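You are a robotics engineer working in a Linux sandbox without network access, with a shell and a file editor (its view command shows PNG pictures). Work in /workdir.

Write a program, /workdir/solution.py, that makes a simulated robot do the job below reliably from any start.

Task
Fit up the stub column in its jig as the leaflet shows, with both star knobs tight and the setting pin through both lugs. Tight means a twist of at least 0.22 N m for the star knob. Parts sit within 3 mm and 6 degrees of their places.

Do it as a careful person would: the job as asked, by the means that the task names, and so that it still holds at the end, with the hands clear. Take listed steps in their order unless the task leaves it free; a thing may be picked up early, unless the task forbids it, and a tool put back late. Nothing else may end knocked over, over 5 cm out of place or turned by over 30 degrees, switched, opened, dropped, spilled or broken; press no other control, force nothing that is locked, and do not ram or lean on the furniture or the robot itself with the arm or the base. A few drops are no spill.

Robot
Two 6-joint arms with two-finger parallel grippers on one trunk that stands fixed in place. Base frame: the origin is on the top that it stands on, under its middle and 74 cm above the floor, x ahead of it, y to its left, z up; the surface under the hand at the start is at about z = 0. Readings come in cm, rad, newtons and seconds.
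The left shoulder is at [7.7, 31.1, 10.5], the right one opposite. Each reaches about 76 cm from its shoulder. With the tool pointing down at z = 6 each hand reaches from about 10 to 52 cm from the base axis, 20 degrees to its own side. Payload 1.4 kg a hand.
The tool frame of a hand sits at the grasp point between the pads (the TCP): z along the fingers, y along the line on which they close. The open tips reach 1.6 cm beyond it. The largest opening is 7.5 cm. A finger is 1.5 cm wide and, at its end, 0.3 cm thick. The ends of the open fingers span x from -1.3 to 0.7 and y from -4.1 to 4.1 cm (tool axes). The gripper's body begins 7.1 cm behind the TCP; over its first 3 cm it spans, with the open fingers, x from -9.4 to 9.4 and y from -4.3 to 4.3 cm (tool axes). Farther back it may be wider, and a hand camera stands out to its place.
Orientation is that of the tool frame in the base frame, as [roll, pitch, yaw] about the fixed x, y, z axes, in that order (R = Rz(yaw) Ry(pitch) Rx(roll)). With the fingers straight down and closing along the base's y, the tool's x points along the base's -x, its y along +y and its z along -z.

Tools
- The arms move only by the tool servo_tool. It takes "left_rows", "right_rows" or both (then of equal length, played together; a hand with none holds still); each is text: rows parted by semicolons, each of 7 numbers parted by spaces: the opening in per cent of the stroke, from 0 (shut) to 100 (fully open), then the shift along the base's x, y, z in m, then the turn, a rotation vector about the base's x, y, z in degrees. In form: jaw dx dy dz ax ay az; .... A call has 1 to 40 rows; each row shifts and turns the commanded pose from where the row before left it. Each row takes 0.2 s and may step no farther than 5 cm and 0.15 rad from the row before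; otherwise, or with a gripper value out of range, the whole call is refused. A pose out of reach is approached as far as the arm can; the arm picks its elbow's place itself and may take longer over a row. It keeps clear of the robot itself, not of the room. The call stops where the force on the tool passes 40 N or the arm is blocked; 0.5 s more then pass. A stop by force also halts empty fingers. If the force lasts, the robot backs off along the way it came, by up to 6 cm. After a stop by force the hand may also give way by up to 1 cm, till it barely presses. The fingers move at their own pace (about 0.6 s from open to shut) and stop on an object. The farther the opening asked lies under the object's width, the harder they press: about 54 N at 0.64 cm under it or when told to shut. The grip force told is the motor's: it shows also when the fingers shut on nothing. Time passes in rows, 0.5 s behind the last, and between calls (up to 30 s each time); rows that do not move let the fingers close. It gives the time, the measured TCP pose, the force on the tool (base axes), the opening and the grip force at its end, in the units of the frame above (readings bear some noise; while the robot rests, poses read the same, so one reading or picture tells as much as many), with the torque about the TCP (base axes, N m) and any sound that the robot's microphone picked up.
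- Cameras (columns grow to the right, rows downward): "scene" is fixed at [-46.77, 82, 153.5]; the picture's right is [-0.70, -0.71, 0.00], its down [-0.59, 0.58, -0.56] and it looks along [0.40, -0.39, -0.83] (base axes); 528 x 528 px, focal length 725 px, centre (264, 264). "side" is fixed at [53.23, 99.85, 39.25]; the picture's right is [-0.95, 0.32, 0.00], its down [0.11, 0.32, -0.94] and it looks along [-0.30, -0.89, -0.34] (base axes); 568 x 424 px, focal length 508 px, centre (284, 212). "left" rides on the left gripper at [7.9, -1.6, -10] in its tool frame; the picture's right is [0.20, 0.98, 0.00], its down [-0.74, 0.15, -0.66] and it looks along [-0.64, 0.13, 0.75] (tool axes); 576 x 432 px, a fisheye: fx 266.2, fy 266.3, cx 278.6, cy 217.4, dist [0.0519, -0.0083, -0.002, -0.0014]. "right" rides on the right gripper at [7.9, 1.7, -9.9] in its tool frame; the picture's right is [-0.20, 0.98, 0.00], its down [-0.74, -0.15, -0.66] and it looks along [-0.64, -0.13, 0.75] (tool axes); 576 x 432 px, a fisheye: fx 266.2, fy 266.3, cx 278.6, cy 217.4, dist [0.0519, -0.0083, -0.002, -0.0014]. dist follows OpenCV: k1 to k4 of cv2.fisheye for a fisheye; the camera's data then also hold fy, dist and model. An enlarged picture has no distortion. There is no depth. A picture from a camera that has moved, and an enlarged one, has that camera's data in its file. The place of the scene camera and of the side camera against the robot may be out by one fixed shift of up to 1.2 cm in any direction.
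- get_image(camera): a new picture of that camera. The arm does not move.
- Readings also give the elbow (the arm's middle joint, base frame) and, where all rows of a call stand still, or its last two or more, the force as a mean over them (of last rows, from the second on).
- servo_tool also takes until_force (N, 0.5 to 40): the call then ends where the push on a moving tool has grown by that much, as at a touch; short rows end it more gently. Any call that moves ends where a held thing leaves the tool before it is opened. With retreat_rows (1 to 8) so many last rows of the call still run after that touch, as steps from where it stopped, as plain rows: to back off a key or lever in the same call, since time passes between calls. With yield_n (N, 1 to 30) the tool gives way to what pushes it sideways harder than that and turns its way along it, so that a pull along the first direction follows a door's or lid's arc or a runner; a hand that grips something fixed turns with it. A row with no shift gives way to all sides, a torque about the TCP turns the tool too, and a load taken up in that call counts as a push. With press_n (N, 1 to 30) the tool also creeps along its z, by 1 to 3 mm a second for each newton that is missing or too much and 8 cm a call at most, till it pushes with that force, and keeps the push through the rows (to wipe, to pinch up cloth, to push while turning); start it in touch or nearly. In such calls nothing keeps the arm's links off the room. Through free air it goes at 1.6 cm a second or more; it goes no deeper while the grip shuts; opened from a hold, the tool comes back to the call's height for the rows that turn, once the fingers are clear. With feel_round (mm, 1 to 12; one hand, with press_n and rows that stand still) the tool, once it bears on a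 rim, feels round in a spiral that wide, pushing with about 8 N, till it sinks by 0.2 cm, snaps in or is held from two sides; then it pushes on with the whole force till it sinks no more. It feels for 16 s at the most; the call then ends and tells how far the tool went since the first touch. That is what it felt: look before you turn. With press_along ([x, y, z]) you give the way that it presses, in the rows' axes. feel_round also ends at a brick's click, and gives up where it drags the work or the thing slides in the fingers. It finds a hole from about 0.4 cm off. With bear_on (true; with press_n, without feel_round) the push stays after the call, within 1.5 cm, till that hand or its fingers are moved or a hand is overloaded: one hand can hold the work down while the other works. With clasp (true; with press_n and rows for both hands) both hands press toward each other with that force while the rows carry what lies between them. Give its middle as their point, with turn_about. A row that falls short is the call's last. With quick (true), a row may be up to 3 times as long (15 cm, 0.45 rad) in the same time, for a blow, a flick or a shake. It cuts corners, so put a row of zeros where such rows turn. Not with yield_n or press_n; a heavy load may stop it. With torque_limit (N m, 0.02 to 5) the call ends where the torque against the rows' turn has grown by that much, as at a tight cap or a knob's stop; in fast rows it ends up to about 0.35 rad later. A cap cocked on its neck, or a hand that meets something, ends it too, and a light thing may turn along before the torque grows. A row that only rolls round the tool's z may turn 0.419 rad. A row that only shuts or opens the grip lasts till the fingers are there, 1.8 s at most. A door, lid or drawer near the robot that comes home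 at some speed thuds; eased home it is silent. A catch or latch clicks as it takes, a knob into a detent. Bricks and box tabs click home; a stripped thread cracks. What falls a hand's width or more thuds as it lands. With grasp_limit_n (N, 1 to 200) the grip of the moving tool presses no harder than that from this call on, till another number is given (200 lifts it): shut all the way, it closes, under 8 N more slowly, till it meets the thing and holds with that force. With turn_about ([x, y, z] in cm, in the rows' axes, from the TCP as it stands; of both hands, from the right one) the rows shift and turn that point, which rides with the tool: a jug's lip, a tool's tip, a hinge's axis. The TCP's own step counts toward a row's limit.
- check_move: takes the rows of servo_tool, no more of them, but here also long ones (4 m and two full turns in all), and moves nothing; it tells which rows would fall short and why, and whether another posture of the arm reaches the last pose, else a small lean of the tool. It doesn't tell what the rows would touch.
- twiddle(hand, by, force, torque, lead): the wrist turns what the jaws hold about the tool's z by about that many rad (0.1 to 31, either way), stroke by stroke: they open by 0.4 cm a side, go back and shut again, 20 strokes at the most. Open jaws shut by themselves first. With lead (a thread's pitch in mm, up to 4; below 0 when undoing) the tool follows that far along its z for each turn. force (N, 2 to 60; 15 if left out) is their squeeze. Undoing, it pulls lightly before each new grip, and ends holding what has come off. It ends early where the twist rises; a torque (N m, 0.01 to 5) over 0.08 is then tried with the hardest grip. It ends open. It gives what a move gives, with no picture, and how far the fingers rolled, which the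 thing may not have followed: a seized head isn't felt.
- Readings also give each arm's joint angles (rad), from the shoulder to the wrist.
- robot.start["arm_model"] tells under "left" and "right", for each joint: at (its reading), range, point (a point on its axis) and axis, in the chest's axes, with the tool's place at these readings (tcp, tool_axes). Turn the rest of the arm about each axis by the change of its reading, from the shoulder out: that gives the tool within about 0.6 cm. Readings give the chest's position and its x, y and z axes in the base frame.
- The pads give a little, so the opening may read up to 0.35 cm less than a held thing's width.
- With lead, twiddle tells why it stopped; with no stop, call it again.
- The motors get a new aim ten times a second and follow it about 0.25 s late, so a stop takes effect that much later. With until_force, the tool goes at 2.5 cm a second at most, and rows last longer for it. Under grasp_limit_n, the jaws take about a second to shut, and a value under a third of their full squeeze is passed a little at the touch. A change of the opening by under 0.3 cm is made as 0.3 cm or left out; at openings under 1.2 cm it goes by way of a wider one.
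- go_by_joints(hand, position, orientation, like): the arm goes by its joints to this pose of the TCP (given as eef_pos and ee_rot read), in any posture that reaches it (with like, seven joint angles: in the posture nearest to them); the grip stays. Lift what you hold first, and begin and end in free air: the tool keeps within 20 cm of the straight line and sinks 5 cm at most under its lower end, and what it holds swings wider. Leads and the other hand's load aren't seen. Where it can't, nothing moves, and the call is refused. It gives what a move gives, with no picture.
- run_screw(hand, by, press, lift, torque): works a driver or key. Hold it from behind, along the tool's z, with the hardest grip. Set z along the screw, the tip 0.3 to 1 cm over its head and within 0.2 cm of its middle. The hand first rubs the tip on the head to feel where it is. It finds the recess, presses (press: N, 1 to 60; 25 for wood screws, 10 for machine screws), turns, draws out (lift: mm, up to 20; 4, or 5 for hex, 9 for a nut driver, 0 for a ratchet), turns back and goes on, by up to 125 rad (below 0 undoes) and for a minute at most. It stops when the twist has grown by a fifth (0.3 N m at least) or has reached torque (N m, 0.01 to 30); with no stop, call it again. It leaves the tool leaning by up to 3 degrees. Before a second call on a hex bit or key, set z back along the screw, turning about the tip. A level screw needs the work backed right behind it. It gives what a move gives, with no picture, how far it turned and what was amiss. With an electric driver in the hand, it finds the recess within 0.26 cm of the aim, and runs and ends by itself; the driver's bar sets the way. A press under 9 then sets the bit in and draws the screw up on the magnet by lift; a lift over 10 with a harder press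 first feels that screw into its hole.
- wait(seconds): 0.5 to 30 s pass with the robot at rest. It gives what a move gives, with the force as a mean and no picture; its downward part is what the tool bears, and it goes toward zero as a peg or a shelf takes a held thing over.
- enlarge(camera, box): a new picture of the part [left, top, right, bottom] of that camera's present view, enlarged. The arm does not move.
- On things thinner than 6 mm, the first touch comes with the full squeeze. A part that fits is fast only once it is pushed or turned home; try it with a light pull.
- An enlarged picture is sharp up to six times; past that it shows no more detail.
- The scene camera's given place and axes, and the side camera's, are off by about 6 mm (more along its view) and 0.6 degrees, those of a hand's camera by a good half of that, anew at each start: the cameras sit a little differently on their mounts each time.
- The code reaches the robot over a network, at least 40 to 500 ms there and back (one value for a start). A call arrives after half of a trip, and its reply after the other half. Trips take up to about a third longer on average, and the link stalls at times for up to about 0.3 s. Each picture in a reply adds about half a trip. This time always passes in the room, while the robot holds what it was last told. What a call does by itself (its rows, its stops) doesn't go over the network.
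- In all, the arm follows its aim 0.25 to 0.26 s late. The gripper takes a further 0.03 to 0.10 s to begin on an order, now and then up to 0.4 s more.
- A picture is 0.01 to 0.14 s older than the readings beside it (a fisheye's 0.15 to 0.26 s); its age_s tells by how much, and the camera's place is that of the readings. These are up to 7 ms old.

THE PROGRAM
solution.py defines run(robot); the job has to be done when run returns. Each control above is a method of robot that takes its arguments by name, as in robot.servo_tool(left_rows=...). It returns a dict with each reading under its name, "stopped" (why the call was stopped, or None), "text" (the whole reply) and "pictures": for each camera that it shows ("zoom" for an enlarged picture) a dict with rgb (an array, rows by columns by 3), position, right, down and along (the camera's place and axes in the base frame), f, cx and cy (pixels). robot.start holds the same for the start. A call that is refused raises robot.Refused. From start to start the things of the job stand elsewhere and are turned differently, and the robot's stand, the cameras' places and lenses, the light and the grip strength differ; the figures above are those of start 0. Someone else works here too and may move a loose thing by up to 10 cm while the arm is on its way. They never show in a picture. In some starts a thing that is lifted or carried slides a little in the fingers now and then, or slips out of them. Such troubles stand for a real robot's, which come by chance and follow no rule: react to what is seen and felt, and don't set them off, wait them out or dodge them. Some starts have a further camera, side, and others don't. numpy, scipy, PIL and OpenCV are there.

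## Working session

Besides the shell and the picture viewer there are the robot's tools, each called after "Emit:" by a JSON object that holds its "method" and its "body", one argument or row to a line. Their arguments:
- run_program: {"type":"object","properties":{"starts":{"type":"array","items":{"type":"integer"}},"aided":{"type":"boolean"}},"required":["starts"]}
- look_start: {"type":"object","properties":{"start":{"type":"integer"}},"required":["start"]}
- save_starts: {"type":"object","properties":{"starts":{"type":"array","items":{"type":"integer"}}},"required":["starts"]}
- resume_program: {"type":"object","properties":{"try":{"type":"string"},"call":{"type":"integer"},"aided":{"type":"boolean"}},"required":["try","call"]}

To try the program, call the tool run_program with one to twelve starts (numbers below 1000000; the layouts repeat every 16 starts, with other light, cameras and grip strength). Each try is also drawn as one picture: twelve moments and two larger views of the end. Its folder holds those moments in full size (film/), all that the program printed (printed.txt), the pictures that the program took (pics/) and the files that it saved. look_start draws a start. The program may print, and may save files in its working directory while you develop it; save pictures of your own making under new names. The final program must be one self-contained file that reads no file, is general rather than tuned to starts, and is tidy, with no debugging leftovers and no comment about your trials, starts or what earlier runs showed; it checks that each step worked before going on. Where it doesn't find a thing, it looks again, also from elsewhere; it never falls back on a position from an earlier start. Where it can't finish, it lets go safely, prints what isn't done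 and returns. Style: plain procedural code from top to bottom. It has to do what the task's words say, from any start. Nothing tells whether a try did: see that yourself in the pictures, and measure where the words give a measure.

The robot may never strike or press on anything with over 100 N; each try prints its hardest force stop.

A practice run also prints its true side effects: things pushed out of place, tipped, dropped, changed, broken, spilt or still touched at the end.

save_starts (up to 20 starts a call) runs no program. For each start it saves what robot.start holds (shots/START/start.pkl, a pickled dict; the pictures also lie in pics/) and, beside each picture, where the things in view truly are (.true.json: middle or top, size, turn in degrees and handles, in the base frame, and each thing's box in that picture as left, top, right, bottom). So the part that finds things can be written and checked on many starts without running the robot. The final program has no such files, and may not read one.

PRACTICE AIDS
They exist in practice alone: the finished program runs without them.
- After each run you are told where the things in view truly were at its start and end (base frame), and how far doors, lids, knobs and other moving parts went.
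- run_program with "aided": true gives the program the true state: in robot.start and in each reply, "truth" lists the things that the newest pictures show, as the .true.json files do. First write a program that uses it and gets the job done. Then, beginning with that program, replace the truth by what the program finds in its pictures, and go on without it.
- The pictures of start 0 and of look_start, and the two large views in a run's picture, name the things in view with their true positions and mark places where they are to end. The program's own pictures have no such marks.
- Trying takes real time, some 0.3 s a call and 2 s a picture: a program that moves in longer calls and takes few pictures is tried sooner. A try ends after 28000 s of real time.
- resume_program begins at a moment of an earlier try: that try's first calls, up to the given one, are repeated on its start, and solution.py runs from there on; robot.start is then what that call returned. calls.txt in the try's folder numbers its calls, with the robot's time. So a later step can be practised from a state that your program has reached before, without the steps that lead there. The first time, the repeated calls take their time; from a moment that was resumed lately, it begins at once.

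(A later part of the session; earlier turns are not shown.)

```bash
cd /workdir; sed -n 1,520p dev/handle.py
```

```text
from plan import *

# ---------------------------------------------------------------- close looks

LOOSE = doubt(0.6, 0.6, yaw=3)
SEATED = doubt(0.04, 0.04, 0.01, 0.3, 0.3, 0.6)
UNSEATED = doubt(0.2, 0.2, 0.2, 3, 3, 3)
GRIPPED = doubt(0.06, 0.04, 0.06, 0.7, 1, 0.7)
SLIPPED = doubt(0.5, 0.05, 0.5, 2, 10, 2)


def in_own_frame(at, root):
    """A doubt about the parent's origin and axes, as it is in the frame of a child at that pose."""
    back = at[:3, :3].T
    return np.block([[back, back @ np.cross(at[:3, 3], np.eye(3))], [np.zeros((3, 3)), back]]) @ root


def corners_of(things, name):
    return apply(placed(things, name), things[name]['mesh']['edges'][:, 0])


def put(things, name, parent, at, homed=True):
    """Notes where a thing is. A home is a pose that it keeps to, so that the errors of many looks do not add up."""
    things[name].update(parent=parent, at=at, home=at if homed else None)


def attach(things, name, parent):
    put(things, name, parent, inverse(placed(things, parent)) @ placed(things, name), False)


def home_of(n):
    return n['at'] if n.get('home') is None else n['home']


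def loosen(n, root):
    """Frees a node about its home, beginning from where it stands."""
    n.update(at=home_of(n), root=root, u=np.linalg.lstsq(root, to_twist(inverse(home_of(n)) @ n['at']), rcond=None)[0])


def turn_tabs(things, scene, picture):
    """Turns the post by a right angle, or end for end, if its tabs show better that way."""
    turns, scores = [end @ turn('z', a) for end in (np.eye(4), shift(z=10) @ turn('x', 180)) for a in (0, 90)], []
    for M in local(scene['post']) @ np.array(turns):
        seen = outline(dict(scene, post=dict(scene['post'], at=M, root=None)), picture, 'camera', 3)
        rows = (seen['owner'] == 'post') & (seen['own'][:, 2] > 10.1) & (M[2, 2] > -0.7)
        offsets, strengths = edges_near(picture, seen['pixels'][rows], seen['normals'][rows], 3) if rows.any() else np.zeros((2, 1, 1))
        scores.append((strengths * np.exp(-0.25 * offsets ** 2)).max(1).sum() / (len(offsets) + 8))
    note('post tabs', np.array(scores))
    best = turns[np.argmax(np.add(scores, (0.15, 0, -0.05, -0.05)))]
    scene['post'].update(at=local(scene['post']) @ best, u=np.zeros(6))
    things['post']['at'] = things['post']['at'] @ best


def merit(n):
    return n['matched'] - 0.4 * n['expected']


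def better(scene, second, name):
    """The second of two fitted scenes if it shows a node clearly better than the first."""
    return second if merit(second[name]) > merit(scene[name]) + 0.025 * scene[name]['expected'] else scene


def second_try(scene, views, name, root, judged):
    """Searches afresh for one node of a fit; gives the scene that shows the judged node better."""
    second = {key: dict(n) for key, n in scene.items()}
    second[name].update(root=root, u=np.zeros(6))
    if len(views) > 1 and second[name]['parent'] not in SIDE:
        search(second, name, *views[0])
        fit(second, views[:1], (3, 2))
        second[name].update(at=local(second[name]), root=root / 3, u=np.zeros(6))
    search(second, name, *views[-1], blurs=(12, 7, 4, 2) if len(views) > 1 else (6, 4, 2, 1), count=1000)
    second[name].update(at=local(second[name]), root=root, u=np.zeros(6))
    fit(second, views, (6, 4, 2), 6)
    note('AGAIN', name, judged, share(scene[judged]), share(second[judged]), merit(scene[judged]), merit(second[judged]))
    return better(scene, second, judged)


def follow_slide(scene, views, name):
    """Tries a held thing farther and farther down between the fingers; gives the scene that shows it best."""
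    down, best = -unit(placed(scene, scene[name]['parent'])[2, :3] * (1, 0, 1)), scene
    for far in np.arange(0.25, 3.3, 0.3):
        second, at = {key: dict(n) for key, n in scene.items()}, pose(far * down) @ local(scene[name])
        second[name].update(at=at, root=in_own_frame(at, 2 * GRIPPED), u=np.zeros(6))
        fit(second, views[:1], (4,))
        fit(second, views, (8, 4, 2), 6)
        note('   slide', far, share(second[name]), merit(second[name]), merit(scene[name]))
        best = better(best, second, name)
    return best


def levelled(M, before):
    """The pose M of a thing that has only slid and turned on the bench since it stood as before."""
    return flat(*M[:2, 3], before[2, 3], yaw_of(M @ inverse(before))) @ pose(rotation=before[:3, :3])


def surroundings(cell, hand, anchor, unsure):
    """The nodes that a look fits: what the hand holds and what stands with the anchor. Other things near by only hide."""
    things, near = cell['things'], {}
    for name in things:
        top = lineage(things, name)[-1]
        if name == anchor == other(hand):
            near[name] = dict(things[name], mesh=fingers_mesh(cell['now'][name + '_grip_width']))
        elif top in (hand, anchor) and name != hand:
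            near[name] = dict(things[name], at=things[name]['at'] if top == hand or name in unsure else home_of(things[name]), root=None)
        elif top not in SIDE and np.linalg.norm(things[top]['at'][:2, 3] - things[hand]['at'][:2, 3]) < 22:
            near[name] = dict(things[name], root=None, traced=False)
    return near


def look(cell, hand, focus, points=None, unsure=None, rough=False):
    """Fits the hand, its load and what stands with the focus to new pictures; gives the share of the focus's edges
    that were found, or None where it is out of sight. An enlarged picture is added round the points, if there are any."""
    views = [(wide_picture(cell, hand), 'camera')]
    things, arm, tool, unsure = cell['things'], cell[hand], tool_now(cell, hand), unsure or {}
    anchor = lineage(things, focus)[-1]
    near = surroundings(cell, hand, anchor, unsure)
    held = [name for name in near if near[name]['parent'] == hand]
    scene = scene_of(cell, hand, tool, cell['now'][hand + '_grip_width'], near, doubt(0.3, 0.3, 0.3, 0.7, 0.7, 0.7))
    if anchor in (*SIDE, 'jig'):
        lost, wide = hand, doubt(0.7, 0.7, 0.5, 1, 1, 1.5)
    else:
        lost, wide = anchor, doubt(1, 1, 0.5, yaw={'knob': 15, 'holder': 2, 'rest': 2}.get(kind_of(anchor), 5))
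        scene[lost]['root'] = LOOSE
    if rough and anchor != hand:
        scene[lost]['root'] = wide
        search(scene, lost, *views[0])
    fit(scene, views, (7, 4))
    for name in near:
        if near[name]['traced'] and near[name]['parent']:
            loosen(scene[name], in_own_frame(near[name]['at'], GRIPPED) if name in held else unsure.get(name, SEATED))
    fit(scene, views, (3, 2))
    if points is not None:
        points = apply(placed(scene, focus) @ inverse(placed(things, focus)), points)
        views.append((close_picture(cell, hand, apply(inverse(placed(scene, 'camera')), points)), 'camera'))
        fit(scene, views, (9, 5, 3, 2), 6)
    judged = focus if focus not in unsure or focus == anchor else near[focus]['parent']
    if anchor != hand and scene[judged]['expected'] > 40 and share(scene[judged]) < 0.55:
        scene = second_try(scene, views, lost, wide, judged)
    if points is not None and focus == anchor == 'post':
        turn_tabs(things, scene, views[1][0])
    for name, root in unsure.items():
        if name != anchor and scene[name]['expected'] > 40 and share(scene[name]) < 0.66:
            scene = second_try(scene, views, name, root, name)
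    for name in held:
        if rough and anchor == hand:
            scene = follow_slide(scene, views, name)
        if scene[name]['expected'] > 40 and share(scene[name]) < 0.62:
            scene = second_try(scene, views, name, in_own_frame(near[name]['at'], SLIPPED), name)
    note('look', snap(scene, views, focus), focus, ' '.join(f"{n[:3]}{n[-1]}={share(scene[n]):.2f}/{scene[n]['expected']:.0f}" for n in near if n in (focus, anchor, *held, *unsure)),
         'hand', np.array(step_between(tool, placed(scene, hand))) * (1, 1, 1, 57.3, 57.3, 57.3))
    found = {name: local(scene[name]) for name in near if share(scene[name]) > 0.38}
    if any(name not in held for name in found):
        found[anchor] = levelled(local(scene[anchor]), things[anchor]['at'])
        things[hand]['at'] = found[anchor] @ inverse(local(scene[anchor])) @ placed(scene, hand)
        arm['drift'] = np.eye(4)
        arm['drift'] = from_twist(step_between(tool_now(cell, hand), things[hand]['at']))
    for name, at in found.items():
        note(*('   moved', name, to_twist(inverse(things[name]['at']) @ at) * (1, 1, 1, 57.3, 57.3, 57.3)) * (name == focus or name in held))
        things[name]['at'] = at
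        if name in held and np.linalg.norm(np.linalg.solve(GRIPPED, to_twist(at @ inverse(home_of(things[name]))))) > 4:
            note('SLID', name, to_twist(at @ inverse(home_of(things[name]))) * (1, 1, 1, 57.3, 57.3, 57.3))
            things[name]['home'] = at
    return share(scene[focus]) if scene[focus]['expected'] > 25 else None


def still_held(cell, name):
    thing = cell['things'][name]
    return thing['parent'] in SIDE and abs(cell['now'][thing['parent'] + '_grip_width'] - thing['grip']['width']) < 0.35


def look_at_load(cell, name):
    """Sees how a thing lies in the fingers, where it may have slid down."""
    things = cell['things']
    hand, corners = things[name]['parent'], corners_of(things, name)
    found = look(cell, hand, name, np.vstack([corners, corners - (0, 0, 2)]), rough=True)
    if not still_held(cell, name) or found is not None and found < 0.38:
        raise Trouble(f'the {name} is not in the fingers')


def inspect(cell, name, unsure=None):
    """Goes to look at a thing from near by and from one of its broad sides; gives the share of its edges that were found."""
    sides = np.array([(0, a * 0.7, 0.7) for a in BOTH]) @ turn('z', yaw_of(placed(cell['things'], name)))[:3, :3].T
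    hand = view(cell, corners_of(cell['things'], name).mean(0), 28 if cell['unseen'] else 21, sides=None if name in ('post', *LOADS) else sides)
    if hand is None:
        return 0.0
    look(cell, hand, lineage(cell['things'], name)[-1], rough=True)
    return look(cell, hand, name, corners_of(cell['things'], name), unsure or {name: UNSEATED}) or 0.0


# ---------------------------------------------------------------- the first look round

def locate(cell, name, views):
    """Enters a thing among the known ones if the views show it, and a close look at a small one bears that out;
    tells whether they do."""
    found = []
    for M, score in candidates(cell, views, kind_of(name), 3):
        if score > 0.22:
            M, edges = confirm(cell, views, name, M)
            found += [(score * edges, M)] if edges > max(0.4, 0.15 / score) else []
    note('locate', name, [(round(float(s), 2), M[:2, 3]) for s, M in found])
    for _, M in sorted(found, key=lambda entry: -entry[0]):
        cell['things'].update(group(cell, name, M))
        if name == 'leaflet':
            del cell['unseen'][1:]
        if name in ('leaflet', *LOADS) or inspect(cell, name) > 0.4:
            return True
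        del cell['things'][name]
    return False


def survey(cell):
    """Calibrates both arms on the jig and finds every thing on the bench."""
    for hand in SIDE:
        glide(cell, hand, shift(-2, 0, 5) @ tool_now(cell, hand) @ turn('y', -12), 2)
        park(cell, hand)
    for spots in ([(32, 14), (32, -4)], [(40, 30), (40, -25)], [(22, 0), (22, 10)]):
        for hand, spot in zip(SIDE, spots):
            view(cell, (*spot, 0), 36, [hand])
            calibrate_mount(cell, hand)
        cell['bench'] = bench_top(cell)
        jig, score = candidates(cell, cell['views'], 'jig', 1)[0]
        if score > 0.55:
            break
    else:
        raise Trouble('the jig was not found')
    for hand, spots in zip(SIDE, ([(24, 48), (46, 52), (62, 40)], [(24, -14), (46, -22), (34, -42)])):
        for roll, distance in ((1.4, 30), (0.0, 26), (-1.2, 30), (0.0, 38)):
            view(cell, jig[:3, 3] + (0, 4 * SIDE[hand], 2), distance, [hand], roll * SIDE[hand])
        for spot in spots:
            view(cell, (*spot, 0), 36, [hand])
        calibrate_mount(cell, hand)
    jig, counts = calibrate_joints(cell, jig)
    if min(counts.values()) < 2:
        raise Trouble('the arms could not be calibrated on the jig')
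    cell['things'].update(group(cell, 'jig', jig))
    missing = ['rest', 'holder', 'leaflet', 'post', 'strap 1', 'strap 2', 'knob 1', 'knob 2']
    for spots in ([], [(30, 70), (50, 0)], [(12, 50), (12, -8)], [(50, 25), (58, -35)], [(15, 18), (15, -50)], [(60, 65), (35, 5)]):
        for hand, spot in zip(SIDE, spots):
            view(cell, (*spot, 0), 33, [hand])
        cell['bench'] = bench_top(cell)
        missing = [name for name in missing if not locate(cell, name, cell['views'])]
        if not missing:
            cell['unseen'] = []
            return
    raise Trouble('not found: ' + ', '.join(missing))


# ---------------------------------------------------------------- finding a lost thing

COLOURS = {'post': 'red', 'knob': 'red', 'pin': 'brass'}


def look_round(cell, target, distance, sides=None):
    """Looks at a point; gives a scene of all known things, fitted to what the hand sees, or None if no hand can."""
    hand, things = view(cell, target, distance, sides=sides), cell['things']
    if hand is None:
        return None
    known = {name: dict(n, root=None if n['parent'] or name == 'jig' else LOOSE / 2)
             for name, n in things.items() if lineage(things, name)[-1] not in SIDE}
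    scene = scene_of(cell, hand, tool_now(cell, hand), cell['now'][hand + '_grip_width'], known, doubt(0.4, 0.4, 0.3, 0.7, 0.7, 0.7))
    fit(scene, [(cell['views'][-1]['picture'], 'camera')], (7, 4, 3, 2))
    return scene


def strange(cell, scene, picture, kind, width):
    """A picture of the newest view with only those edges that border on a kind's colour and that nothing known accounts for."""
    seen, eye, (height, breadth) = cell['views'][-1], placed(scene, 'camera'), picture['rgb'].shape[:2]
    maps = colour_maps(cell, seen)
    mask = cv2.dilate((maps[COLOURS.get(kind, 'grey')] > 0.3).astype(np.uint8), np.ones((7, 7))) * cv2.erode(maps['clear'].astype(np.uint8), np.ones((5, 5)))
    for frame, half in STAND + arm_blocks(cell, other(seen['hand']), joints_now(cell, other(seen['hand']))) + [block(0, 0, 1, 43, 0, 31, placed(scene, 'leaflet') @ inverse(BOARD))]:
        points = apply(inverse(eye) @ frame, np.array(list(itertools.product(np.linspace(-1, 1, 5), repeat=3))) * (half + 0.5))
        if (points[:, 2] > 3).sum() > 3:
            cv2.fillConvexPoly(mask, cv2.convexHull(project(seen['picture'], points[points[:, 2] > 3]).astype(np.int32)), 0)
    rays = sight(picture, np.stack(np.meshgrid(np.arange(breadth), np.arange(height)), -1))
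    mask = cv2.remap(mask.astype(np.float32), project(seen['picture'], rays).astype(np.float32), None, cv2.INTER_LINEAR)
    known = np.ones_like(mask)
    columns, rows = outline(scene, picture, 'camera', 2)['pixels'].astype(int).T
    known[rows, columns] = 0
    mask = (mask * cv2.erode(known, np.ones((width, width))))[..., None]
    return {key: picture[key] for key in picture if key != 'maps'} | {'gradients': {blur: [g * mask for g in gradients(picture, blur)] for blur in (0.8, 1.4)}}


def strange_spots(cell, scene, kind, size, near):
    """The places on the bench round which the newest view has the most edges that may be those of a lost thing."""
    picture = cell['views'][-1]['picture']
    gx, gy = gradients(strange(cell, scene, picture, kind, 7), 0.8)
    rows, columns = np.nonzero((gx * gx + gy * gy).sum(2) > 0.6)
    points = on_level(picture, placed(scene, 'camera'), np.c_[columns, rows], 1.2)
    borders = GROUND[:, 0, 1] - CELL / 2, GROUND[0, :, 0] - CELL / 2
    density = np.pad(np.histogram2d(points[:, 1], points[:, 0], borders)[0], (0, 1)).clip(0, 8) * cv2.erode(cell['bench'], np.ones((19, 19)))
    density = cv2.GaussianBlur(density, (0, 0), size / 4 / CELL) / (1 + (np.linalg.norm(GROUND - near[:2], axis=2) / 20) ** 2)
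    spots = []
    while len(spots) < 3 and density.max() > 0.04:
        spots.append(np.r_[GROUND[np.unravel_index(density.argmax(), density.shape)], 1.2])
        note('  spot', spots[-1], density.max())
        density[np.linalg.norm(GROUND - spots[-1][:2], axis=2) < 0.5 * size + 2] = 0
    return spots


def guesses(kind, picture, eye, spot):
    """Slides the outlines of a thing, lying in many ways, over an enlarged picture of a spot; gives the poses that meet most edges."""
    small = {'rgb': picture['rgb'][::3, ::3], **{key: picture[key] / 3 for key in ('f', 'cx', 'cy')}}
    maps = np.array([cv2.resize(m, None, fx=1 / 3, fy=1 / 3, interpolation=cv2.INTER_AREA) for m in edge_maps(picture, 5)])
    corners, rng, found = MESH[kind]['edges'][:, 0], np.random.default_rng(0), []
    scale = apply(inverse(eye), spot)[2] / small['f']
    half = 2 * int(2 / scale)
    windows = np.lib.stride_tricks.sliding_window_view(np.pad(maps, ((0, 0), (half, half), (half, half))), (2 * half + 1,) * 2, (1, 2))
    for count in range(6000):
        axis, tilt = rng.uniform(0, 360), max(rng.uniform(-50, 50), 0)
        M = turn('zxz', (axis, tilt, rng.uniform(0, 360))) @ RESTING[kind][count % len(RESTING[kind])]
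        low, high = apply(M, corners).min(0), apply(M, corners).max(0)
        M = pose((*spot[:2] - (low + high)[:2] / 2, rng.choice((0, 2.2)) - low[2])) @ M
        points, ways, _ = edge_points(small, MESH[kind], inverse(eye) @ M, 4)
        pixels, ahead = (project(small, apply(inverse(eye) @ M, P)) for P in (points, points + 0.01 * ways))
        bins = np.round(np.arctan2(*((ahead - pixels) * (1, -1)).T) / (np.pi / 8)).astype(int) % 8
        sums = windows[bins, pixels[:, 1].astype(int), pixels[:, 0].astype(int), ::2, ::2].sum(0, dtype=np.int32)
        row, column = np.unravel_index(sums.argmax(), sums.shape)
        aside = eye[:3, :2] @ (2 * np.array([column, row]) - half) * scale
        found.append((sums.max() / 255 - 0.18 * len(pixels), pose(aside) @ M))
    chosen = []
    for _, M in sorted(found, key=lambda entry: -entry[0])[:300]:
        if len(chosen) < 10 and all(np.abs(apply(M, corners) - apply(before, corners)).max() > 1.2 for before in chosen):
            chosen.append(M)
    return chosen


def fit_stray(kind, M, sights, standing):
    """Fits a guess, made in the first of some sights, to all of them; each is a picture and its camera's pose.
    The standing things may hide a part of it. Gives its node."""
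    frame = pose(apply(M, middle_of(kind)), sights[0][1][:3, :3])
    scene = {k: node(None, eye, root=doubt(0.12, 0.12) if len(sights) > 1 else None) for k, (_, eye) in enumerate(sights)}
    scene |= {'frame': node(None, frame, root=doubt(0.2, 0.2, 0.8, 6, 6, 2.5)), kind: node('frame', inverse(frame) @ M, MESH[kind])}
    views = [(picture, k) for k, (picture, _) in enumerate(sights)]
    search(scene, 'frame', *views[-1], blurs=(7, 4, 2.5), count=400)
    if len(sights) > 1:
        search(scene, 0, *views[0], blurs=(7, 4), count=100)
    fit(scene, views, (7, 5, 3))
    scene |= standing
    fit(scene, views, (2,))
    return dict(scene[kind], at=placed(scene, kind))


def lying_at(cell, kind, M):
    """Corrects a seen pose by what is known of it: a thing that is nearly level is level, and it rests on something.
    Gives None for a pose in mid-air."""
    middle = middle_of(kind)
    for rest in RESTING[kind]:
        if (M @ inverse(rest))[2, 2] > 0.998 or kind == 'pin' and abs(M[2, 0]) < 0.06:
            level = turn('z', yaw_of(M @ inverse(rest))) @ rest
            M = pose(apply(M, middle) - apply(level, middle)) @ level
    points, blocks = skin(kind, M), obstacles(dict(cell, unseen=[]))
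    for height in np.arange(0.6, -1.6, -0.04):
        lowered = points + (0, 0, height)
        if lowered[:, 2].min() < 0.02 or min(gaps_to(frame, half, lowered).min() for frame, half in blocks) < 0.02:
            return shift(z=height) @ M if height < 0.59 else M
    return None


def recognise(cell, name, spot, size):
    """Looks closely at a spot from above and then from aside; enters the thing among the known ones if two views
    agree that it lies there, and tells whether they do."""
    kind, sides, before = kind_of(name), None, []
    for count in range(3):
        scene = look_round(cell, spot, 18 + size, sides)
        if scene is None:
            return False
        rim = np.vstack([np.c_[circle(*spot[:2], size / 2 + 2), np.full(20, z)] for z in (0.5, 3)])
        picture = close_picture(cell, cell['views'][-1]['hand'], apply(inverse(placed(scene, 'camera')), rim))
        fit(scene, [(cell['views'][-1]['picture'], 'camera'), (picture, 'camera')], (5, 3, 2))
        keep(dict(scene=scene, picture=picture, spot=spot, name=name, size=size, seen={k: v for k, v in cell['views'][-1].items() if k != 'colours'}), 'rec')
        newest = strange(cell, scene, picture, kind, 9), placed(scene, 'camera')
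        standing = {'known ' + key: node(None, placed(scene, key), scene[key]['mesh'], traced=False) for key in cell['things'] if key in scene and key not in SIDE}
        fits = sorted((fit_stray(kind, M, [newest], standing) for M in guesses(kind, *newest, spot)), key=merit, reverse=True)[:4]
        pairs = [fit_stray(kind, n['at'], sights, standing) for earlier, made in before
                 for sights, nodes in (([earlier, newest], made), ([newest, earlier], fits)) for n in nodes]
        best = max(pairs or fits, key=merit)
        note('RECOGNISE', snap({'camera': node(None, newest[1]), 'x': node(None, best['at'], MESH[kind])}, [(picture, 'camera')], name), name, count, spot, [round(float(share(n)), 2) for n in pairs or fits], share(best), best['expected'], best['at'][:3, 2:].T)
        M = lying_at(cell, kind, best['at'])
        if share(best) > 0.5 - 0.04 * count and pairs and M is not None:
            cell['things'][name] = dict(node(None, M, MESH[kind]), perched=skin(kind, M)[:, 2].min() > 0.5)
            return True
        if max(share(n) for n in fits + [best]) < 0.35:
            return False
        before, spot = [(newest, fits)], apply(best['at'], middle_of(kind)).clip((0, -99, 0), (99, 99, 14))
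        heading = np.degrees(np.arctan2(*best['at'][1::-1, 1]))
        sides = np.array([apply(turn('yz', (40, heading + a)), (0, 0, 1)) for a in range(0, 360, 30) if count or abs(wrap(a, 180)) < 31])
        sides = sides[sides @ unit(newest[1][:3, 3] - spot) < 0.85]
    return False


def hunt(cell, name, lost_at):
    """Searches the bench for a thing, outward from where it was lost."""
    cell['things'].pop(name, None)
    size = np.linalg.norm(np.sort(np.ptp(MESH[kind_of(name)]['edges'][:, 0], axis=0))[1:])
    tops = [frame[2, 3] + half[2] for frame, half in obstacles(cell) if gaps_to(frame, half, np.r_[lost_at[:2], frame[2, 3]]) < 1]
    tried, spots = [], [np.r_[lost_at[:2], top] for top in tops if 9 < top < lost_at[2]][-1:]
    cell['unseen'] = [block(*lost_at[:2], 30, 30, 0, 9 if name == 'post' else 6)]
    for dx, dy in ((0, 0), (-8, 0), (4, 15), (4, -15), (14, 0), (-12, 20), (-12, -20), (0, 35), (0, -35), (20, 25), (20, -25), (0, 0)):
        scene = look_round(cell, (lost_at[0] + dx, lost_at[1] + dy, 0), 30)
        if scene:
            spots += strange_spots(cell, scene, kind_of(name), size, lost_at + (dx, dy, 0))
        while spots:
            spot = spots.pop(0)
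            if sum(np.linalg.norm(spot - before) < 3 for before in tried) < 2:
                tried.append(spot)
                if recognise(cell, name, spot, size):
                    cell['unseen'] = []
                    return
    raise Trouble(f'the {name} was not found')


def find_tray(cell, tray):
    """Finds a tray that has been moved, with what it bears."""
    things = cell['things']
    x, y, _ = things[tray]['at'][:3, 3]
    for part in [part for part in things if tray in lineage(things, part)]:
        del things[part]
    cell['unseen'], first = [block(x, y, 30, 30, 0, 9)], len(cell['views'])
    for dx, dy in ((0, 0), (-10, 0), (5, 14), (5, -14), (14, 0), (-12, 18), (-12, -18)):
        if view(cell, (x + dx, y + dy, 0), 32) and locate(cell, tray, cell['views'][first:]):
            cell['unseen'] = []
            return
    raise Trouble(f'the {tray} was not found')


def seek(cell, name, places):
    """Finds a thing that is not in a hand: at one of these stations, on a tray that has been moved, or anywhere round about."""
    things = cell['things']
    lost_at = corners_of(things, name).mean(0)
    for place in places:
        put(things, name, place['parent'], home_of(place), place['parent'])
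        if np.linalg.norm(corners_of(things, name).mean(0) - lost_at) < 9:
            if inspect(cell, name) > 0.47:
                return
            if place['parent'] in LOADS and inspect(cell, place['parent'], {name: UNSEATED}) < 0.35:
                find_tray(cell, place['parent'])
                if name in things and inspect(cell, name) > 0.47:
                    return
    hunt(cell, name, lost_at)


# ---------------------------------------------------------------- picking up

def hover(cell, hand, tools):
    """Goes through free air to the first of these poses that the arm takes with ease, or else to the last."""
    balls, blocks = load_balls(cell, hand), obstacles(cell, hand)
    choices = [joints_for(cell[hand], tool) for tool in tools]
    easy = (q for q in choices if leeway(cell[hand], q) > 0.05 and clearance(cell, hand, q, balls, blocks)[0] > 0.9)
    travel(cell, hand, next(easy, choices[-1]))


def reach_for(cell, name, hand, g, way, unsure=None, place=None):
    """Brings the open fingers round a thing, or round the place where it should be, by sight."""
    things = cell['things']
    place = place or things[name]

    def tool(out):
        return where(cell, place) @ way['alike'] @ g['tool'] @ out

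    def seen(rough):
        found = look(cell, hand, name, corners_of(things, name), unsure, rough)
        if found is not None and found < 0.38:
            raise Trouble(f'the {name} is not where it was')

    if place['parent'] != other(hand):
        park(cell, other(hand))
    cell[hand]['jaw'] = g['opening']
    hover(cell, hand, [shift(z=more) @ tool(way['exit']) for more in (2.5, 1.2, 0)])
    seen(True)
    if miss(cell, hand, tool(way['exit']))[1] > 25 or not ways_at(cell, name, place, {0: (hand, dict(g, slack=0.15))}, [way['alike']]):
        raise Trouble(f'the {name} cannot be taken that way')
    for out, within in ((way['exit'], 0.2), (np.eye(4), 0.12)):
        for tries in range(4):
            far, turned = miss(cell, hand, tool(out))
            note('  miss', far, turned)
            if far < within * (1 + tries / 2) and turned < 1.5 + tries / 2:
                break
            if far > 2 and tries > 1 or turned > 25:
                raise Trouble(f'the {hand} hand does not get to the {name}')
            settle(cell, hand, tool(out), within)
            seen(False)
        else:
            if miss(cell, hand, tool(out))[0] > 0.5:
                raise Trouble(f'the {hand} hand does not get to the {name}')


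def grasp(cell, name, hand, g, way):
    """Shuts the fingers on a thing and sees how it lies between them."""
    things = cell['things']
    width = open_to(cell, hand, 0)
    note('  shut', width)
    if abs(width - g['width']) > 0.3:
        raise Trouble(f'the {name} was not gripped')
    things[name].update(at=things[name]['at'] @ way['alike'], home=None, grip=g)
    look(cell, hand, name, corners_of(things, name), {name: doubt(0.05, 0.1, 0.02, 1, 0.5, 1.5)})
    off = to_twist(inverse(things[hand]['at']) @ placed(things, name) @ g['tool'])
    note('  gripped', off * (1, 1, 1, 57.3, 57.3, 57.3))
    put(things, name, hand, from_twist(off * (1, 0, 1, 0, 1, 0)) @ inverse(g['tool']))


def pick(cell, name, plan):
    """Takes a thing by the planned grip and lifts it clear."""
    things, hand, g = cell['things'], plan['hand'], plan['grip']
    note('PICK', name, hand, 'lean', g['lean'], 'cost', plan['cost'], 't', cell['now']['time'])
    place = dict(things[name])
    reach_for(cell, name, hand, g, plan['from'])
    grasp(cell, name, hand, g, plan['from'])
    clear = lifted(kind_of(name), place, placed(things, name), 0.5)
    if name != 'pin' or place['parent'] != 'head':
        rise(cell, hand, 1.2, 5)
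    for _ in range(3):
        settle(cell, hand, clear @ inverse(things[name]['at']), 0.5, tries=2)
        look_at_load(cell, name)
        if placed(things, name)[2, 3] > clear[2, 3] - 0.6:
            break


def hand_over(cell, name, goal):
    """Passes a held thing to the other hand, which takes it by a grip that suits the goal."""
    giver, held = present_hold(cell, name)
```

```bash
cd /workdir; sed -n 520,1036p dev/handle.py
```

```text
    giver, held = present_hold(cell, name)
    q, g, way = choose_meeting(cell, name, goal)
    travel(cell, giver, q)
    look_at_load(cell, name)
    reach_for(cell, name, other(giver), g, way)
    grasp(cell, name, other(giver), g, way)
    open_to(cell, giver, held['opening'])
    glide(cell, giver, tool_now(cell, giver) @ shift(z=-APART), 0.7)
    park(cell, giver)
    look_at_load(cell, name)


# ---------------------------------------------------------------- setting down
# For each kind: how far over its place it first meets something, how it is tilted to go in, and what is looked at.

MEETS = {'sole': 1.7, 'strap': 2.0, 'knob': 1.05, 'post': 0.6, 'gusset': 0.56, 'head': 0.6, 'lug': 0.56}
TILTS = {'post': (0.0, 2.5, 2.5, 1.5, 1.5), 'gusset': (-0.56, 0.9, 0.3, 4, 3), 'head': (0.0, 2.5, 1.0, 3, 2), 'lug': (-0.56, 1.1, 0.3, 4, 3)}
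SIGHT = {'sole': (5.5, 5.5, 2.5), 'strap': (3.5, 1.5, 3), 'knob': (2.2, 2.2, 3.5), 'post': (5, 5, 3), 'gusset': (3, 2.5, 4),
         'head': (4.7, 2.8, 1.5), 'lug': (3, 2.5, 4), 'pin': (5, 2.5, 2)}


def goal_of(cell, plan):
    return where(cell, plan['place']) @ plan['to']['alike']


def off_goal(cell, name, plan):
    """The twist from the planned pose to the held thing."""
    return to_twist(inverse(goal_of(cell, plan)) @ placed(cell['things'], name))


def holding_at(cell, name, plan, M):
    """The tool pose that holds the thing at M from its planned pose."""
    return goal_of(cell, plan) @ M @ inverse(cell['things'][name]['at'])


def look_at_place(cell, name, plan, rough=False):
    """Looks at the held thing and at the place that it goes to."""
    if not still_held(cell, name):
        raise Trouble(f'the {name} slipped out')
    x, y, z = SIGHT[kind_of(name)]
    points = apply(goal_of(cell, plan), list(itertools.product((-x, x), (-y, y), (-0.5, z))))
    base = plan['place']['parent']
    for afresh in (rough, True):
        found = look(cell, plan['hand'], base or name, None if rough and base else points, rough=afresh)
        if found is None or found > 0.3:
            return
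    raise Trouble(f'the {base or name} was not seen')


def carry(cell, name, plan):
    """Takes the held thing through free air to just short of its place; where the post will hide it, it is looked at first."""
    M, back = goal_of(cell, plan), inverse(cell['things'][name]['at'])
    if kind_of(name) == 'gusset' and plan['place']['parent'] == 'sole' and back[0, 0] < 0:
        hover(cell, plan['hand'], [M @ shift(1.5, y, z) @ back for z in (6.5, 5) for y in (6, -6, 4.5, -4.5)] + [lifted('gusset', plan['place'], M) @ back])
        look_at_load(cell, name)
        back = inverse(cell['things'][name]['at'])
    hover(cell, plan['hand'], [lifted(kind_of(name), plan['place'], M, more) @ back for more in (2, 1, 0)])
    look_at_place(cell, name, plan, rough=True)
    look_at_load(cell, name)
    ways = ways_at(cell, name, plan['place'], {0: present_hold(cell, name)}, [plan['to']['alike']])
    if not ways:
        raise Trouble(f'the {name} has shifted too far in the fingers')
    plan['to'] = ways[0]


def line_up(cell, name, plan, M, within, point=(0, 0, 0)):
    """Brings the held thing, by sight, to M from its planned pose."""
    hand, things = plan['hand'], cell['things']
    for _ in range(4):
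        settle(cell, hand, holding_at(cell, name, plan, M), 0.7 * within, apply(things[name]['at'], point))
        look_at_place(cell, name, plan)
        far, turned = miss(cell, hand, holding_at(cell, name, plan, M), apply(things[name]['at'], point))
        note('  lined', far, turned, off_goal(cell, name, plan) * (1, 1, 1, 57.3, 57.3, 57.3))
        if far < within and turned < 0.9:
            return
        if far > 1.2:
            break
    if far > within + 0.45:
        raise Trouble(f'something holds the {name} up')


def tilted(key, level):
    return shift(*key[:3]) @ shift(z=level) @ turn('xy', key[3:]) @ shift(z=-level)


def lead(cell, name, plan, keys, level=0.0):
    """Leads the held thing through poses, each x, y, z, roll and pitch about a point at that level."""
    keys = np.array(keys, float)
    path = np.vstack([np.linspace(a, b, 4 + int(2 * np.abs(b - a)[:3].max()), endpoint=False) for a, b in zip(keys, keys[1:])] + [keys[-1]])
    return sweep(cell, plan['hand'], [holding_at(cell, name, plan, tilted(key, level)) for key in path])


def seat(cell, name, plan, attempt):
    """One try at setting the held thing into its place. A close fit goes in tilted: its lowest corner is set
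    inside the hole and drawn into the hole's corner, and the thing is righted as it sinks."""
    kind, hand = kind_of(name), plan['hand']
    meets = MEETS[kind]
    if kind in TILTS:
        level, length, width, roll, pitch = TILTS[kind]
        a, b = 1 if kind == 'gusset' else (-1) ** (attempt // 2), (-1) ** attempt
        x, y, dip = -0.1 * a, -0.13 * b, length * sine(pitch) + width * sine(roll)
        keys = [(x, y, meets + dip + 0.25, -roll * b, pitch * a), (x, y, meets + dip - 0.3, -roll * b, pitch * a),
                (0.45 * a, 0.5 * b, meets + dip - 0.5, -roll * b, pitch * a), (0.05 * a, 0.05 * b, -0.3, 0, 0)]
    else:
        level, keys = 0.0, [(0, 0, meets + 0.3, 0, 0), (0, 0, -0.3, 0, 0)]
    if attempt:
        look_at_load(cell, name)
    line_up(cell, name, plan, tilted(keys[0], level), 0.12, (0, 0, level))
    lead(cell, name, plan, keys, level)
    note('  seat', attempt, off_goal(cell, name, plan) * (1, 1, 1, 57.3, 57.3, 57.3), cell['now'][hand + '_wrist_force'])
    depth = 0.3
    if off_goal(cell, name, plan)[2] > 0.15:
        depth = 0.7
        stir = [(0.35 * a, 0.35 * b, -0.6, b, -a) for a, b in ((1, 0), (0, 1), (-1, 0), (0, -1))]
        lead(cell, name, plan, [(0, 0, -0.3, 0, 0)] + stir + [(0, 0, -0.7, 0, 0)], level)
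    look_at_place(cell, name, plan)
    seated = off_goal(cell, name, plan)[2] < 0.4 * min(meets, 1)
    note('  seat seen', off_goal(cell, name, plan) * (1, 1, 1, 57.3, 57.3, 57.3))
    rise(cell, hand, depth - 0.15 if seated else depth + meets + 0.5)
    return seated


def lower(cell, hand, most):
    """Lowers a hand by small steps till something stops it; tells whether something did."""
    heights = [tool_now(cell, hand)[2, 3]]
    rise(cell, hand, -0.3)
    for _ in np.arange(0, most, 0.3):
        rise(cell, hand, -0.3)
        heights.append(tool_now(cell, hand)[2, 3])
        note('  stand', heights[0] - heights[-1])
        if len(heights) > 3 and heights[-3] - heights[-1] < 0.2:
            rise(cell, hand, 0.25)
            return True
    return False


def drag(cell, name, plan):
    """Presses the shut fingertips on a thing, draws it along and finds it again."""
    hand = plan['hand']
    note('DRAG', name, hand, plan['grip']['lean'], plan['drag'], plan['cost'])
    reach_for(cell, name, hand, plan['grip'], plan['from'])
    lower(cell, hand, 2)
    rise(cell, hand, -0.7)
    glide(cell, hand, pose(plan['drag']) @ tool_now(cell, hand), 0.5)
    note('  dragged', tool_now(cell, hand)[:3, 3], cell['now'][hand + '_wrist_force'])
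    rise(cell, hand, 4.5, 6)
    hunt(cell, name, corners_of(cell['things'], name).mean(0) + plan['drag'])


def stand(cell, name, plan):
    """Sets the held thing on the bare bench."""
    line_up(cell, name, plan, shift(z=2 if name == 'sole' else 1.2), 0.25)
    if not lower(cell, plan['hand'], 4):
        raise Trouble(f'the {name} did not meet the bench')


def let_go(cell, name, plan, short=np.eye(4)):
    """Opens the fingers, draws them away and makes sure that the thing is seen in its place."""
    things, hand, place = cell['things'], plan['hand'], plan['place']
    at = place['at'] @ plan['to']['alike'] @ short
    away = placed(things, place['parent']) @ at @ inverse(things[name]['at']) @ plan['to']['exit']
    at = at @ inverse(plan['to']['alike'])
    open_to(cell, hand, plan['grip']['opening'])
    put(things, name, place['parent'], at, place['parent'] and 'strokes' not in place)
    glide(cell, hand, away, 0.7)
    slack = np.inf if not place['parent'] else 2.5 if 'strokes' in place or name == 'pin' else 1
    found = look(cell, hand, name, corners_of(things, name), {name: UNSEATED}, rough=not place['parent'])
    for again in (True, False):
        off = to_twist(inverse(at) @ things[name]['at'])
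        note('IN PLACE', name, found, off * (1, 1, 1, 57.3, 57.3, 57.3))
        if (found or 0) > 0.45 and np.linalg.norm(off / (0.35, 0.35, 0.25, 0.07, 0.07, 0.07)) < slack:
            return
        if again:
            found = inspect(cell, name)
    raise Trouble(f'the {name} is not in its place')


# ---------------------------------------------------------------- the knobs

ON_STUD = doubt(0.03, 0.03, 0.15, 0.3, 0.3, 6)


def twist(cell, hand, axis, degrees, **options):
    """Turns the tool clockwise, as seen from above, about an upright axis through this point."""
    tool, about = tool_now(cell, hand), pose(axis)
    return sweep(cell, hand, [about @ turn('z', -a) @ inverse(about) @ tool for a in degrees * eased(int(abs(degrees) / 5) + 3)], **options)


def start_thread(cell, name, plan):
    """Sets the knob on its stud and turns it under a light push until a pull no longer lifts it."""
    hand, axis, stroke = plan['hand'], goal_of(cell, plan)[:3, 3], plan['to']['stroke']
    for _ in range(6):
        line_up(cell, name, plan, shift(z=MEETS['knob'] + 0.3), 0.1)
        rise(cell, hand, -1.1)
        twist(cell, hand, axis, stroke)
        low = tool_now(cell, hand)[2, 3]
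        rise(cell, hand, 1.5)
        note('  thread', off_goal(cell, name, plan), tool_now(cell, hand)[2, 3] - low)
        if tool_now(cell, hand)[2, 3] - low < 0.27 and off_goal(cell, name, plan)[2] < 1.2:
            rise(cell, hand, -0.8)
            plan['to']['alike'] = plan['to']['alike'] @ turn('z', -stroke)
            return
        rise(cell, hand, 0.8)
        twist(cell, hand, axis, -stroke)
    raise Trouble(f'the {name} did not take its thread')


def tighten(cell, hand, axis):
    """Turns on by small steps until the twist is about twice the one asked; tells whether it got there."""
    for _ in range(8):
        twist(cell, hand, axis, 3)
        note('  torque', cell['now'][hand + '_moment'][2], yaw_of(tool_now(cell, hand)))
        if cell['now'][hand + '_moment'][2] > 0.52:
            twist(cell, hand, axis, -1.5)
            return True
    return False


def run_down(cell, name, goal, hand, g, way):
    """Runs a knob down its stud stroke by stroke and tightens it."""
    things, start = cell['things'], where(cell, goal) @ way['alike']
    axis, g = start[:3, 3], dict(g, opening=STROKE)

    def new_grip():
        """Takes the knob's first pair of hollows after the stroke's start; gives how far after it they lie."""
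        knob = placed(things, name)
        late = (yaw_of(start) - yaw_of(knob) + 12) % 60 - 12
        put(things, name, 'jig', inverse(placed(things, 'jig')) @ flat(*axis[:2], knob[2, 3], yaw_of(start) - late), False)
        return max(late, 0)

    late = new_grip()
    reach_for(cell, name, hand, g, dict(way, alike=np.eye(4)), {name: ON_STUD})
    for _ in range(50):
        height = placed(things, name)[2, 3] - axis[2]
        open_to(cell, hand, 0)
        attach(things, name, hand)
        stopped = twist(cell, hand, axis, way['stroke'] - late, torque_limit=0.3)
        note('  stroke', way['stroke'] - late, height, cell['now'][hand + '_grip_width'], cell['now'][hand + '_moment'], stopped)
        tight = stopped and height < 0.3 and tighten(cell, hand, axis)
        away, yaw = tool_now(cell, hand) @ way['exit'], yaw_of(placed(things, name))
        late = new_grip()
        open_to(cell, hand, STROKE)
        if tight:
            glide(cell, hand, away)
            return
        twist(cell, hand, axis, wrap(yaw - yaw_of(placed(things, name)) + 90) - 90)
        settle(cell, hand, placed(things, name) @ g['tool'], 0.3)
        if (look(cell, hand, name, unsure={name: ON_STUD}, rough=True) or 0) < 0.35:
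            raise Trouble(f'the {name} is not seen on its stud')
        settle(cell, hand, placed(things, name) @ g['tool'], 0.15)
    raise Trouble(f'the {name} does not come tight')


def screw_down(cell, name, goal):
    """Tightens a knob that sits on its thread, with the hand that does it best."""
    holds = holds_of(GRIPS['knob'])
    ways = ways_at(cell, name, dict(goal, strokes=(180, 120, 60)), holds)
    for k in 2 * sorted(ways, key=lambda k: ways[k]['cost'])[:2]:
        note('SCREW', name, holds[k][0], holds[k][1]['lean'], ways[k]['stroke'], ways[k]['cost'])
        try:
            run_down(cell, name, goal, *holds[k], ways[k])
            return
        except Trouble as trouble:
            note('TROUBLE', trouble)
            back_off(cell, holds[k][0])
            attach(cell['things'], name, 'jig')
    raise Trouble(f'the {name} is not tight')


# ---------------------------------------------------------------- the pin

ENTERED = -1.9
LUGS = ('lug 1', 'lug 2')
ASKEW = {'pin': doubt(0.5, 0.06, 0.06, 0, 1.5, 1.5), **{lug: doubt(0.04, 0.04, 0.05, 7, 0.5, 1) for lug in LUGS}}
PINCHES = [grip('lug', (0, 0, 3.55 + toe(a)), 0, a, 0.6, 0.9, abs(a - 20) / 30) for a in (-15, 0, 15, 30, 42, 52, 60, 68)]
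PUSHES = [grip('pin', (-5.6, side * (0.7 * sine(a) - 0.3), -1.7), 90 * side, a, 0, 0, abs(a - 20) / 30)
          for a in (-15, 0, 15, 30, 42, 52, 60, 68) for side in BOTH]


def thread_pin(cell, name, plan):
    """Leads the pin through the near lug and just into the far one; farther on, a lifted lug could lock on it.
    In the hole it is kept rather low, and steered only gently."""
    def holes():
        return [apply(inverse(goal_of(cell, plan)) @ placed(cell['things'], lug), (0, 0, 2.6)) for lug in LUGS]

    near = int(holes()[1][0] < 0)
    line_up(cell, name, plan, shift(-7.6, *holes()[near][1:]), 0.15, (4, 0, 0))
    for reach in np.linspace(-7.1, ENTERED, 10):
        aim = np.r_[reach, holes()[near][1:] - 0.1 * (reach > -5.5) * plan['to']['alike'][2, 1:3], 0, 0, 0]
        limit = np.array([9, 0.06, 0.06, 0.007, 0.007, 0.007]) * (1 if reach > -6 else 9)
        off = off_goal(cell, name, plan)
        glide(cell, plan['hand'], holding_at(cell, name, plan, from_twist(off + np.clip(aim - off, -limit, limit))), 0.3)
        look_at_place(cell, name, plan)
        note('  pin', reach, off_goal(cell, name, plan) * (1, 1, 1, 57.3, 57.3, 57.3), holes()[near])


def touch(cell, name, place, grips, alikes):
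    """Brings the handier hand's fingers to a thing in the column, by one of these grips."""
    holds = holds_of(grips)
    ways = ways_at(cell, name, place, holds, alikes)
    if not ways:
        raise Trouble(f'no hand gets to the {name}')
    k = min(ways, key=lambda k: ways[k]['cost'])
    note('TOUCH', name, holds[k][0], holds[k][1]['lean'], ways[k]['cost'])
    reach_for(cell, name, *holds[k], ways[k], ASKEW, place)
    return *holds[k], ways[k]


def right_lug(cell, name):
    """Stands a leaning lug up between the fingers, without gripping it."""
    place = GOALS['lug'][int(cell['things'][name]['at'][1, 3] > 0)]
    hand, g, way = touch(cell, name, place, PINCHES, ALIKE['lug'])
    open_to(cell, hand, 0.9)
    open_to(cell, hand, g['opening'])
    put(cell['things'], name, 'head', place['at'])
    glide(cell, hand, tool_now(cell, hand) @ way['exit'], 0.7)


def push_pin(cell):
    """Slides the pin toward the middle with the side of the shut fingers. The strokes are short and rising,
    as the lugs lock on a pin whose end is pressed down."""
    things, pin = cell['things'], cell['things']['pin']
    middle = GOALS['pin'][0]['at'] @ turn('z', 180 * (pin['at'][1, 3] > 0))
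    short, slack = abs(pin['at'][1, 3]), 0.9
    hand, g, way = touch(cell, 'pin', station('head', middle @ shift(-short), endwise=1), PUSHES, [np.eye(4)])

    def fingers(x, z):
        return placed(things, 'head') @ middle @ shift(x, 0, z) @ g['tool']

    for _ in range(5):
        step = min(short, 0.8)
        glide(cell, hand, fingers(step - short + slack, 1.1), 0.45)
        note('  finger', to_twist(inverse(placed(things, 'head') @ middle) @ tool_now(cell, hand) @ inverse(g['tool'])))
        glide(cell, hand, fingers(-short - 0.2, 1.1), 0.45)
        put(things, 'pin', 'head', middle @ shift(0.8 * step - short))
        look(cell, hand, 'pin', corners_of(things, 'pin'), ASKEW)
        gain = short + apply(inverse(middle), pin['at'][:3, 3])[0]
        short, slack = short - gain, min(slack + 0.7 * np.clip(step - gain, -0.3, 0.3), 1.15)
        note('  push', step, gain, short, slack, leans_of(things))
        put(things, 'pin', 'head', middle @ shift(-short))
        if short < 0.12 or max(leans_of(things).values()) > 3.5:
            break
        glide(cell, hand, fingers(-short, 0), 0.45)
        settle(cell, hand, fingers(-short, 0), 0.2, tries=3)
    glide(cell, hand, tool_now(cell, hand) @ way['exit'], 0.7)


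def leans_of(things):
    return {lug: abs(np.degrees(things[lug]['at'][1, 2])) for lug in LUGS}


def true_up(cell):
    """Sees to it that both lugs stand upright and that the pin is in the middle."""
    things = cell['things']
    for _ in range(14):
        found = inspect(cell, 'pin', ASKEW)
        leans = leans_of(things)
        note('TRUE', found, leans, things['pin']['at'][:3, 3])
        if found < 0.45:
            continue
        try:
            if max(leans.values()) > 3.5:
                right_lug(cell, max(leans, key=leans.get))
            elif abs(things['pin']['at'][1, 3]) > 0.16:
                push_pin(cell)
            else:
                return
        except Trouble as trouble:
            note('TROUBLE', trouble)
            for hand in SIDE:
                glide(cell, hand, shift(z=2.5) @ tool_now(cell, hand) @ shift(z=-2.5))
    raise Trouble('the pin is not seen in the middle of two upright lugs')


# ---------------------------------------------------------------- the job

def back_off(cell, hand):
    """Opens a hand and draws it up and back."""
    open_to(cell, hand, cell[hand]['jaw'] or cell['now'][hand + '_grip_width'] + 1.5)
    glide(cell, hand, shift(z=2.5) @ tool_now(cell, hand) @ shift(z=-2.5))


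def set_aside(cell, name):
    """Takes whatever is in the fingers to the bare bench, within good reach, lowers it till it is borne and lets it go."""
    things, hand = cell['things'], cell['things'][name]['parent']
    tool, foot = tool_now(cell, hand), cell[hand]['foot'][:2]
    spots = bare_spots(cell, name, 7, foot + 42 * unit(tool[:2, 3] - foot))
    with contextlib.suppress(Trouble):
        hover(cell, hand, [flat(*spot, 13, yaw) @ pose(rotation=tool[:3, :3]) for spot in spots for yaw in (0, -20, 20, -40, 40)] + [tool])
    lower(cell, hand, 30)
    put(things, name, None, placed(things, name), False)
    back_off(cell, hand)


def fetch(cell, name, plan):
    """Takes a far thing by its top, however it is turned, sets it down nearer and finds it again."""
    things, hand = cell['things'], plan['hand']
    note('FETCH', name, hand, plan['grip']['lean'], plan['cost'], apply(plan['grip']['tool'], (0, 0, 1.6)))
    reach_for(cell, name, hand, plan['grip'], plan['from'])
    if open_to(cell, hand, 0) < 4.5:
        raise Trouble(f'the {name} was not gripped')
    note('  fetched', cell['now'][hand + '_grip_width'])
    things[name]['grip'] = plan['grip']
    attach(things, name, hand)
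    rise(cell, hand, 4, 10)
    note('  fetched', cell['now'][hand + '_grip_width'], tool_now(cell, hand)[:3, 3])
    set_aside(cell, name)
    hunt(cell, name, corners_of(things, name).mean(0))


def recover(cell, name, plan, source):
    """Gets the hands clear after a mishap, and finds the thing again unless it is still well in the fingers."""
    things, failure = cell['things'], (name, plan['hand'], plan['grip']['lean'])
    cell['failures'].append(failure)
    holder, places = things[name]['parent'], [source]
    if holder not in SIDE:
        places = [dict(things[name])]
    elif cell['now'][holder + '_grip_width'] < 0.25:
        put(things, name, None, placed(things, name), False)
    elif 'place' in plan and np.linalg.norm(off_goal(cell, name, plan)[:3]) < 8:
        glide(cell, holder, lifted(kind_of(name), plan['place'], goal_of(cell, plan), 0.5) @ inverse(things[name]['at']), 0.7)
    for hand in SIDE:
        if hand != things[name]['parent'] and np.linalg.norm(tool_now(cell, hand)[:3, 3] - placed(things, name)[:3, 3]) < 16:
            back_off(cell, hand)
    if things[name]['parent'] in SIDE and (not still_held(cell, name) or cell['failures'].count(failure) % 3 == 0):
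        set_aside(cell, name)
    if things[name]['parent'] not in SIDE:
        seek(cell, name, places)


def deliver(cell, name, plan):
    """Carries a held thing to the planned station and leaves it there."""
    place = plan['place']
    carry(cell, name, plan)
    cell['plan'] = plan, name
    checkpoint(cell, 'carried ' + name)
    if place['parent'] is None:
        stand(cell, name, plan)
    elif 'strokes' in place:
        start_thread(cell, name, plan)
    elif name == 'pin':
        thread_pin(cell, name, plan)
    elif not any(seat(cell, name, plan, attempt) for attempt in range(5)):
        raise Trouble(f'the {name} did not go into its place')
    let_go(cell, name, plan, shift(ENTERED * (name == 'pin'), 0, 0.95 * ('strokes' in place)))
    note('DONE', name, 't', cell['now']['time'])


def bring(cell, name, goal, stops):
    """Gets a thing to its goal from wherever it is, and begins afresh after a mishap."""
    source, misses = dict(cell['things'][name]), 0
    for _ in range(16):
        plan, misses = next_move(cell, name, goal, stops, misses == 3), misses % 3
        if cell['things'][name]['parent'] not in SIDE:
            source = dict(cell['things'][name])
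        try:
            if 'drag' in plan:
                drag(cell, name, plan)
            elif 'fetch' in plan:
                fetch(cell, name, plan)
            elif cell['things'][name]['parent'] not in SIDE:
                misses += 1
                pick(cell, name, plan)
                misses = 0
            if 'place' in plan:
                deliver(cell, name, plan)
            elif cell['things'][name]['parent'] in SIDE:
                hand_over(cell, name, goal)
            if plan.get('place') is goal:
                return
        except Trouble as trouble:
            if name not in cell['things']:
                raise
            note('TROUBLE', trouble, cell['now']['stopped'], cell['now']['text'][-300:] if cell['now']['stopped'] else '')
            cell['plan'] = plan, name, source
            checkpoint(cell, f"trouble {len(cell['failures'])}")
            recover(cell, name, plan, source)
    raise Trouble(f'the {name} could not be brought to its place')


def fit_up(cell):
    """Does the leaflet's steps in their order; among like parts, the hardest place comes first."""
    for kind, goals in GOALS.items():
        goals = [goal for k, goal in enumerate(goals) if (kind, k) not in cell['done'].values()]
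        while goals:
            names = [name for name in cell['things'] if kind_of(name) == kind and name not in cell['done']]
            if kind == 'post':
                seek(cell, 'post', [dict(cell['things']['post'])])
            costs = [{name: choose(cell, name, goal).get('cost', np.inf) for name in names} for goal in goals]
            k = int(np.argmax([min(cost.values()) for cost in costs]))
            goal, costs = goals.pop(k), costs[k]
            stops = goals if kind == 'gusset' else []
            if min(costs.values()) > 9:
                costs = {name: choose(cell, name, goal, stops).get('cost', np.inf) for name in names}
            name = min(costs, key=costs.get)
            bring(cell, name, goal, stops)
            if kind == 'knob':
                screw_down(cell, name, goal)
            cell['done'][name] = kind, [g is goal for g in GOALS[kind]].index(True)
            checkpoint(cell, name)
    true_up(cell)


def run(robot):
    cell = new_cell(robot)
    try:
        survey(cell)
        fit_up(cell)
        print('The column is fitted up, with both knobs tight and the pin through both lugs.')
    except (Trouble, ValueError, KeyError) as trouble:
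        undone = [kind for kind, goals in GOALS.items() if sum(kind_of(name) == kind for name in cell['done']) < len(goals)]
        print(f"Stopped, as {trouble}. Not done: {', '.join(undone or ['centring the pin'])}.")
        for name in [name for name, thing in cell['things'].items() if thing['parent'] in SIDE]:
            set_aside(cell, name)
    for hand in SIDE:
        with contextlib.suppress(Trouble):
            park(cell, hand)
```

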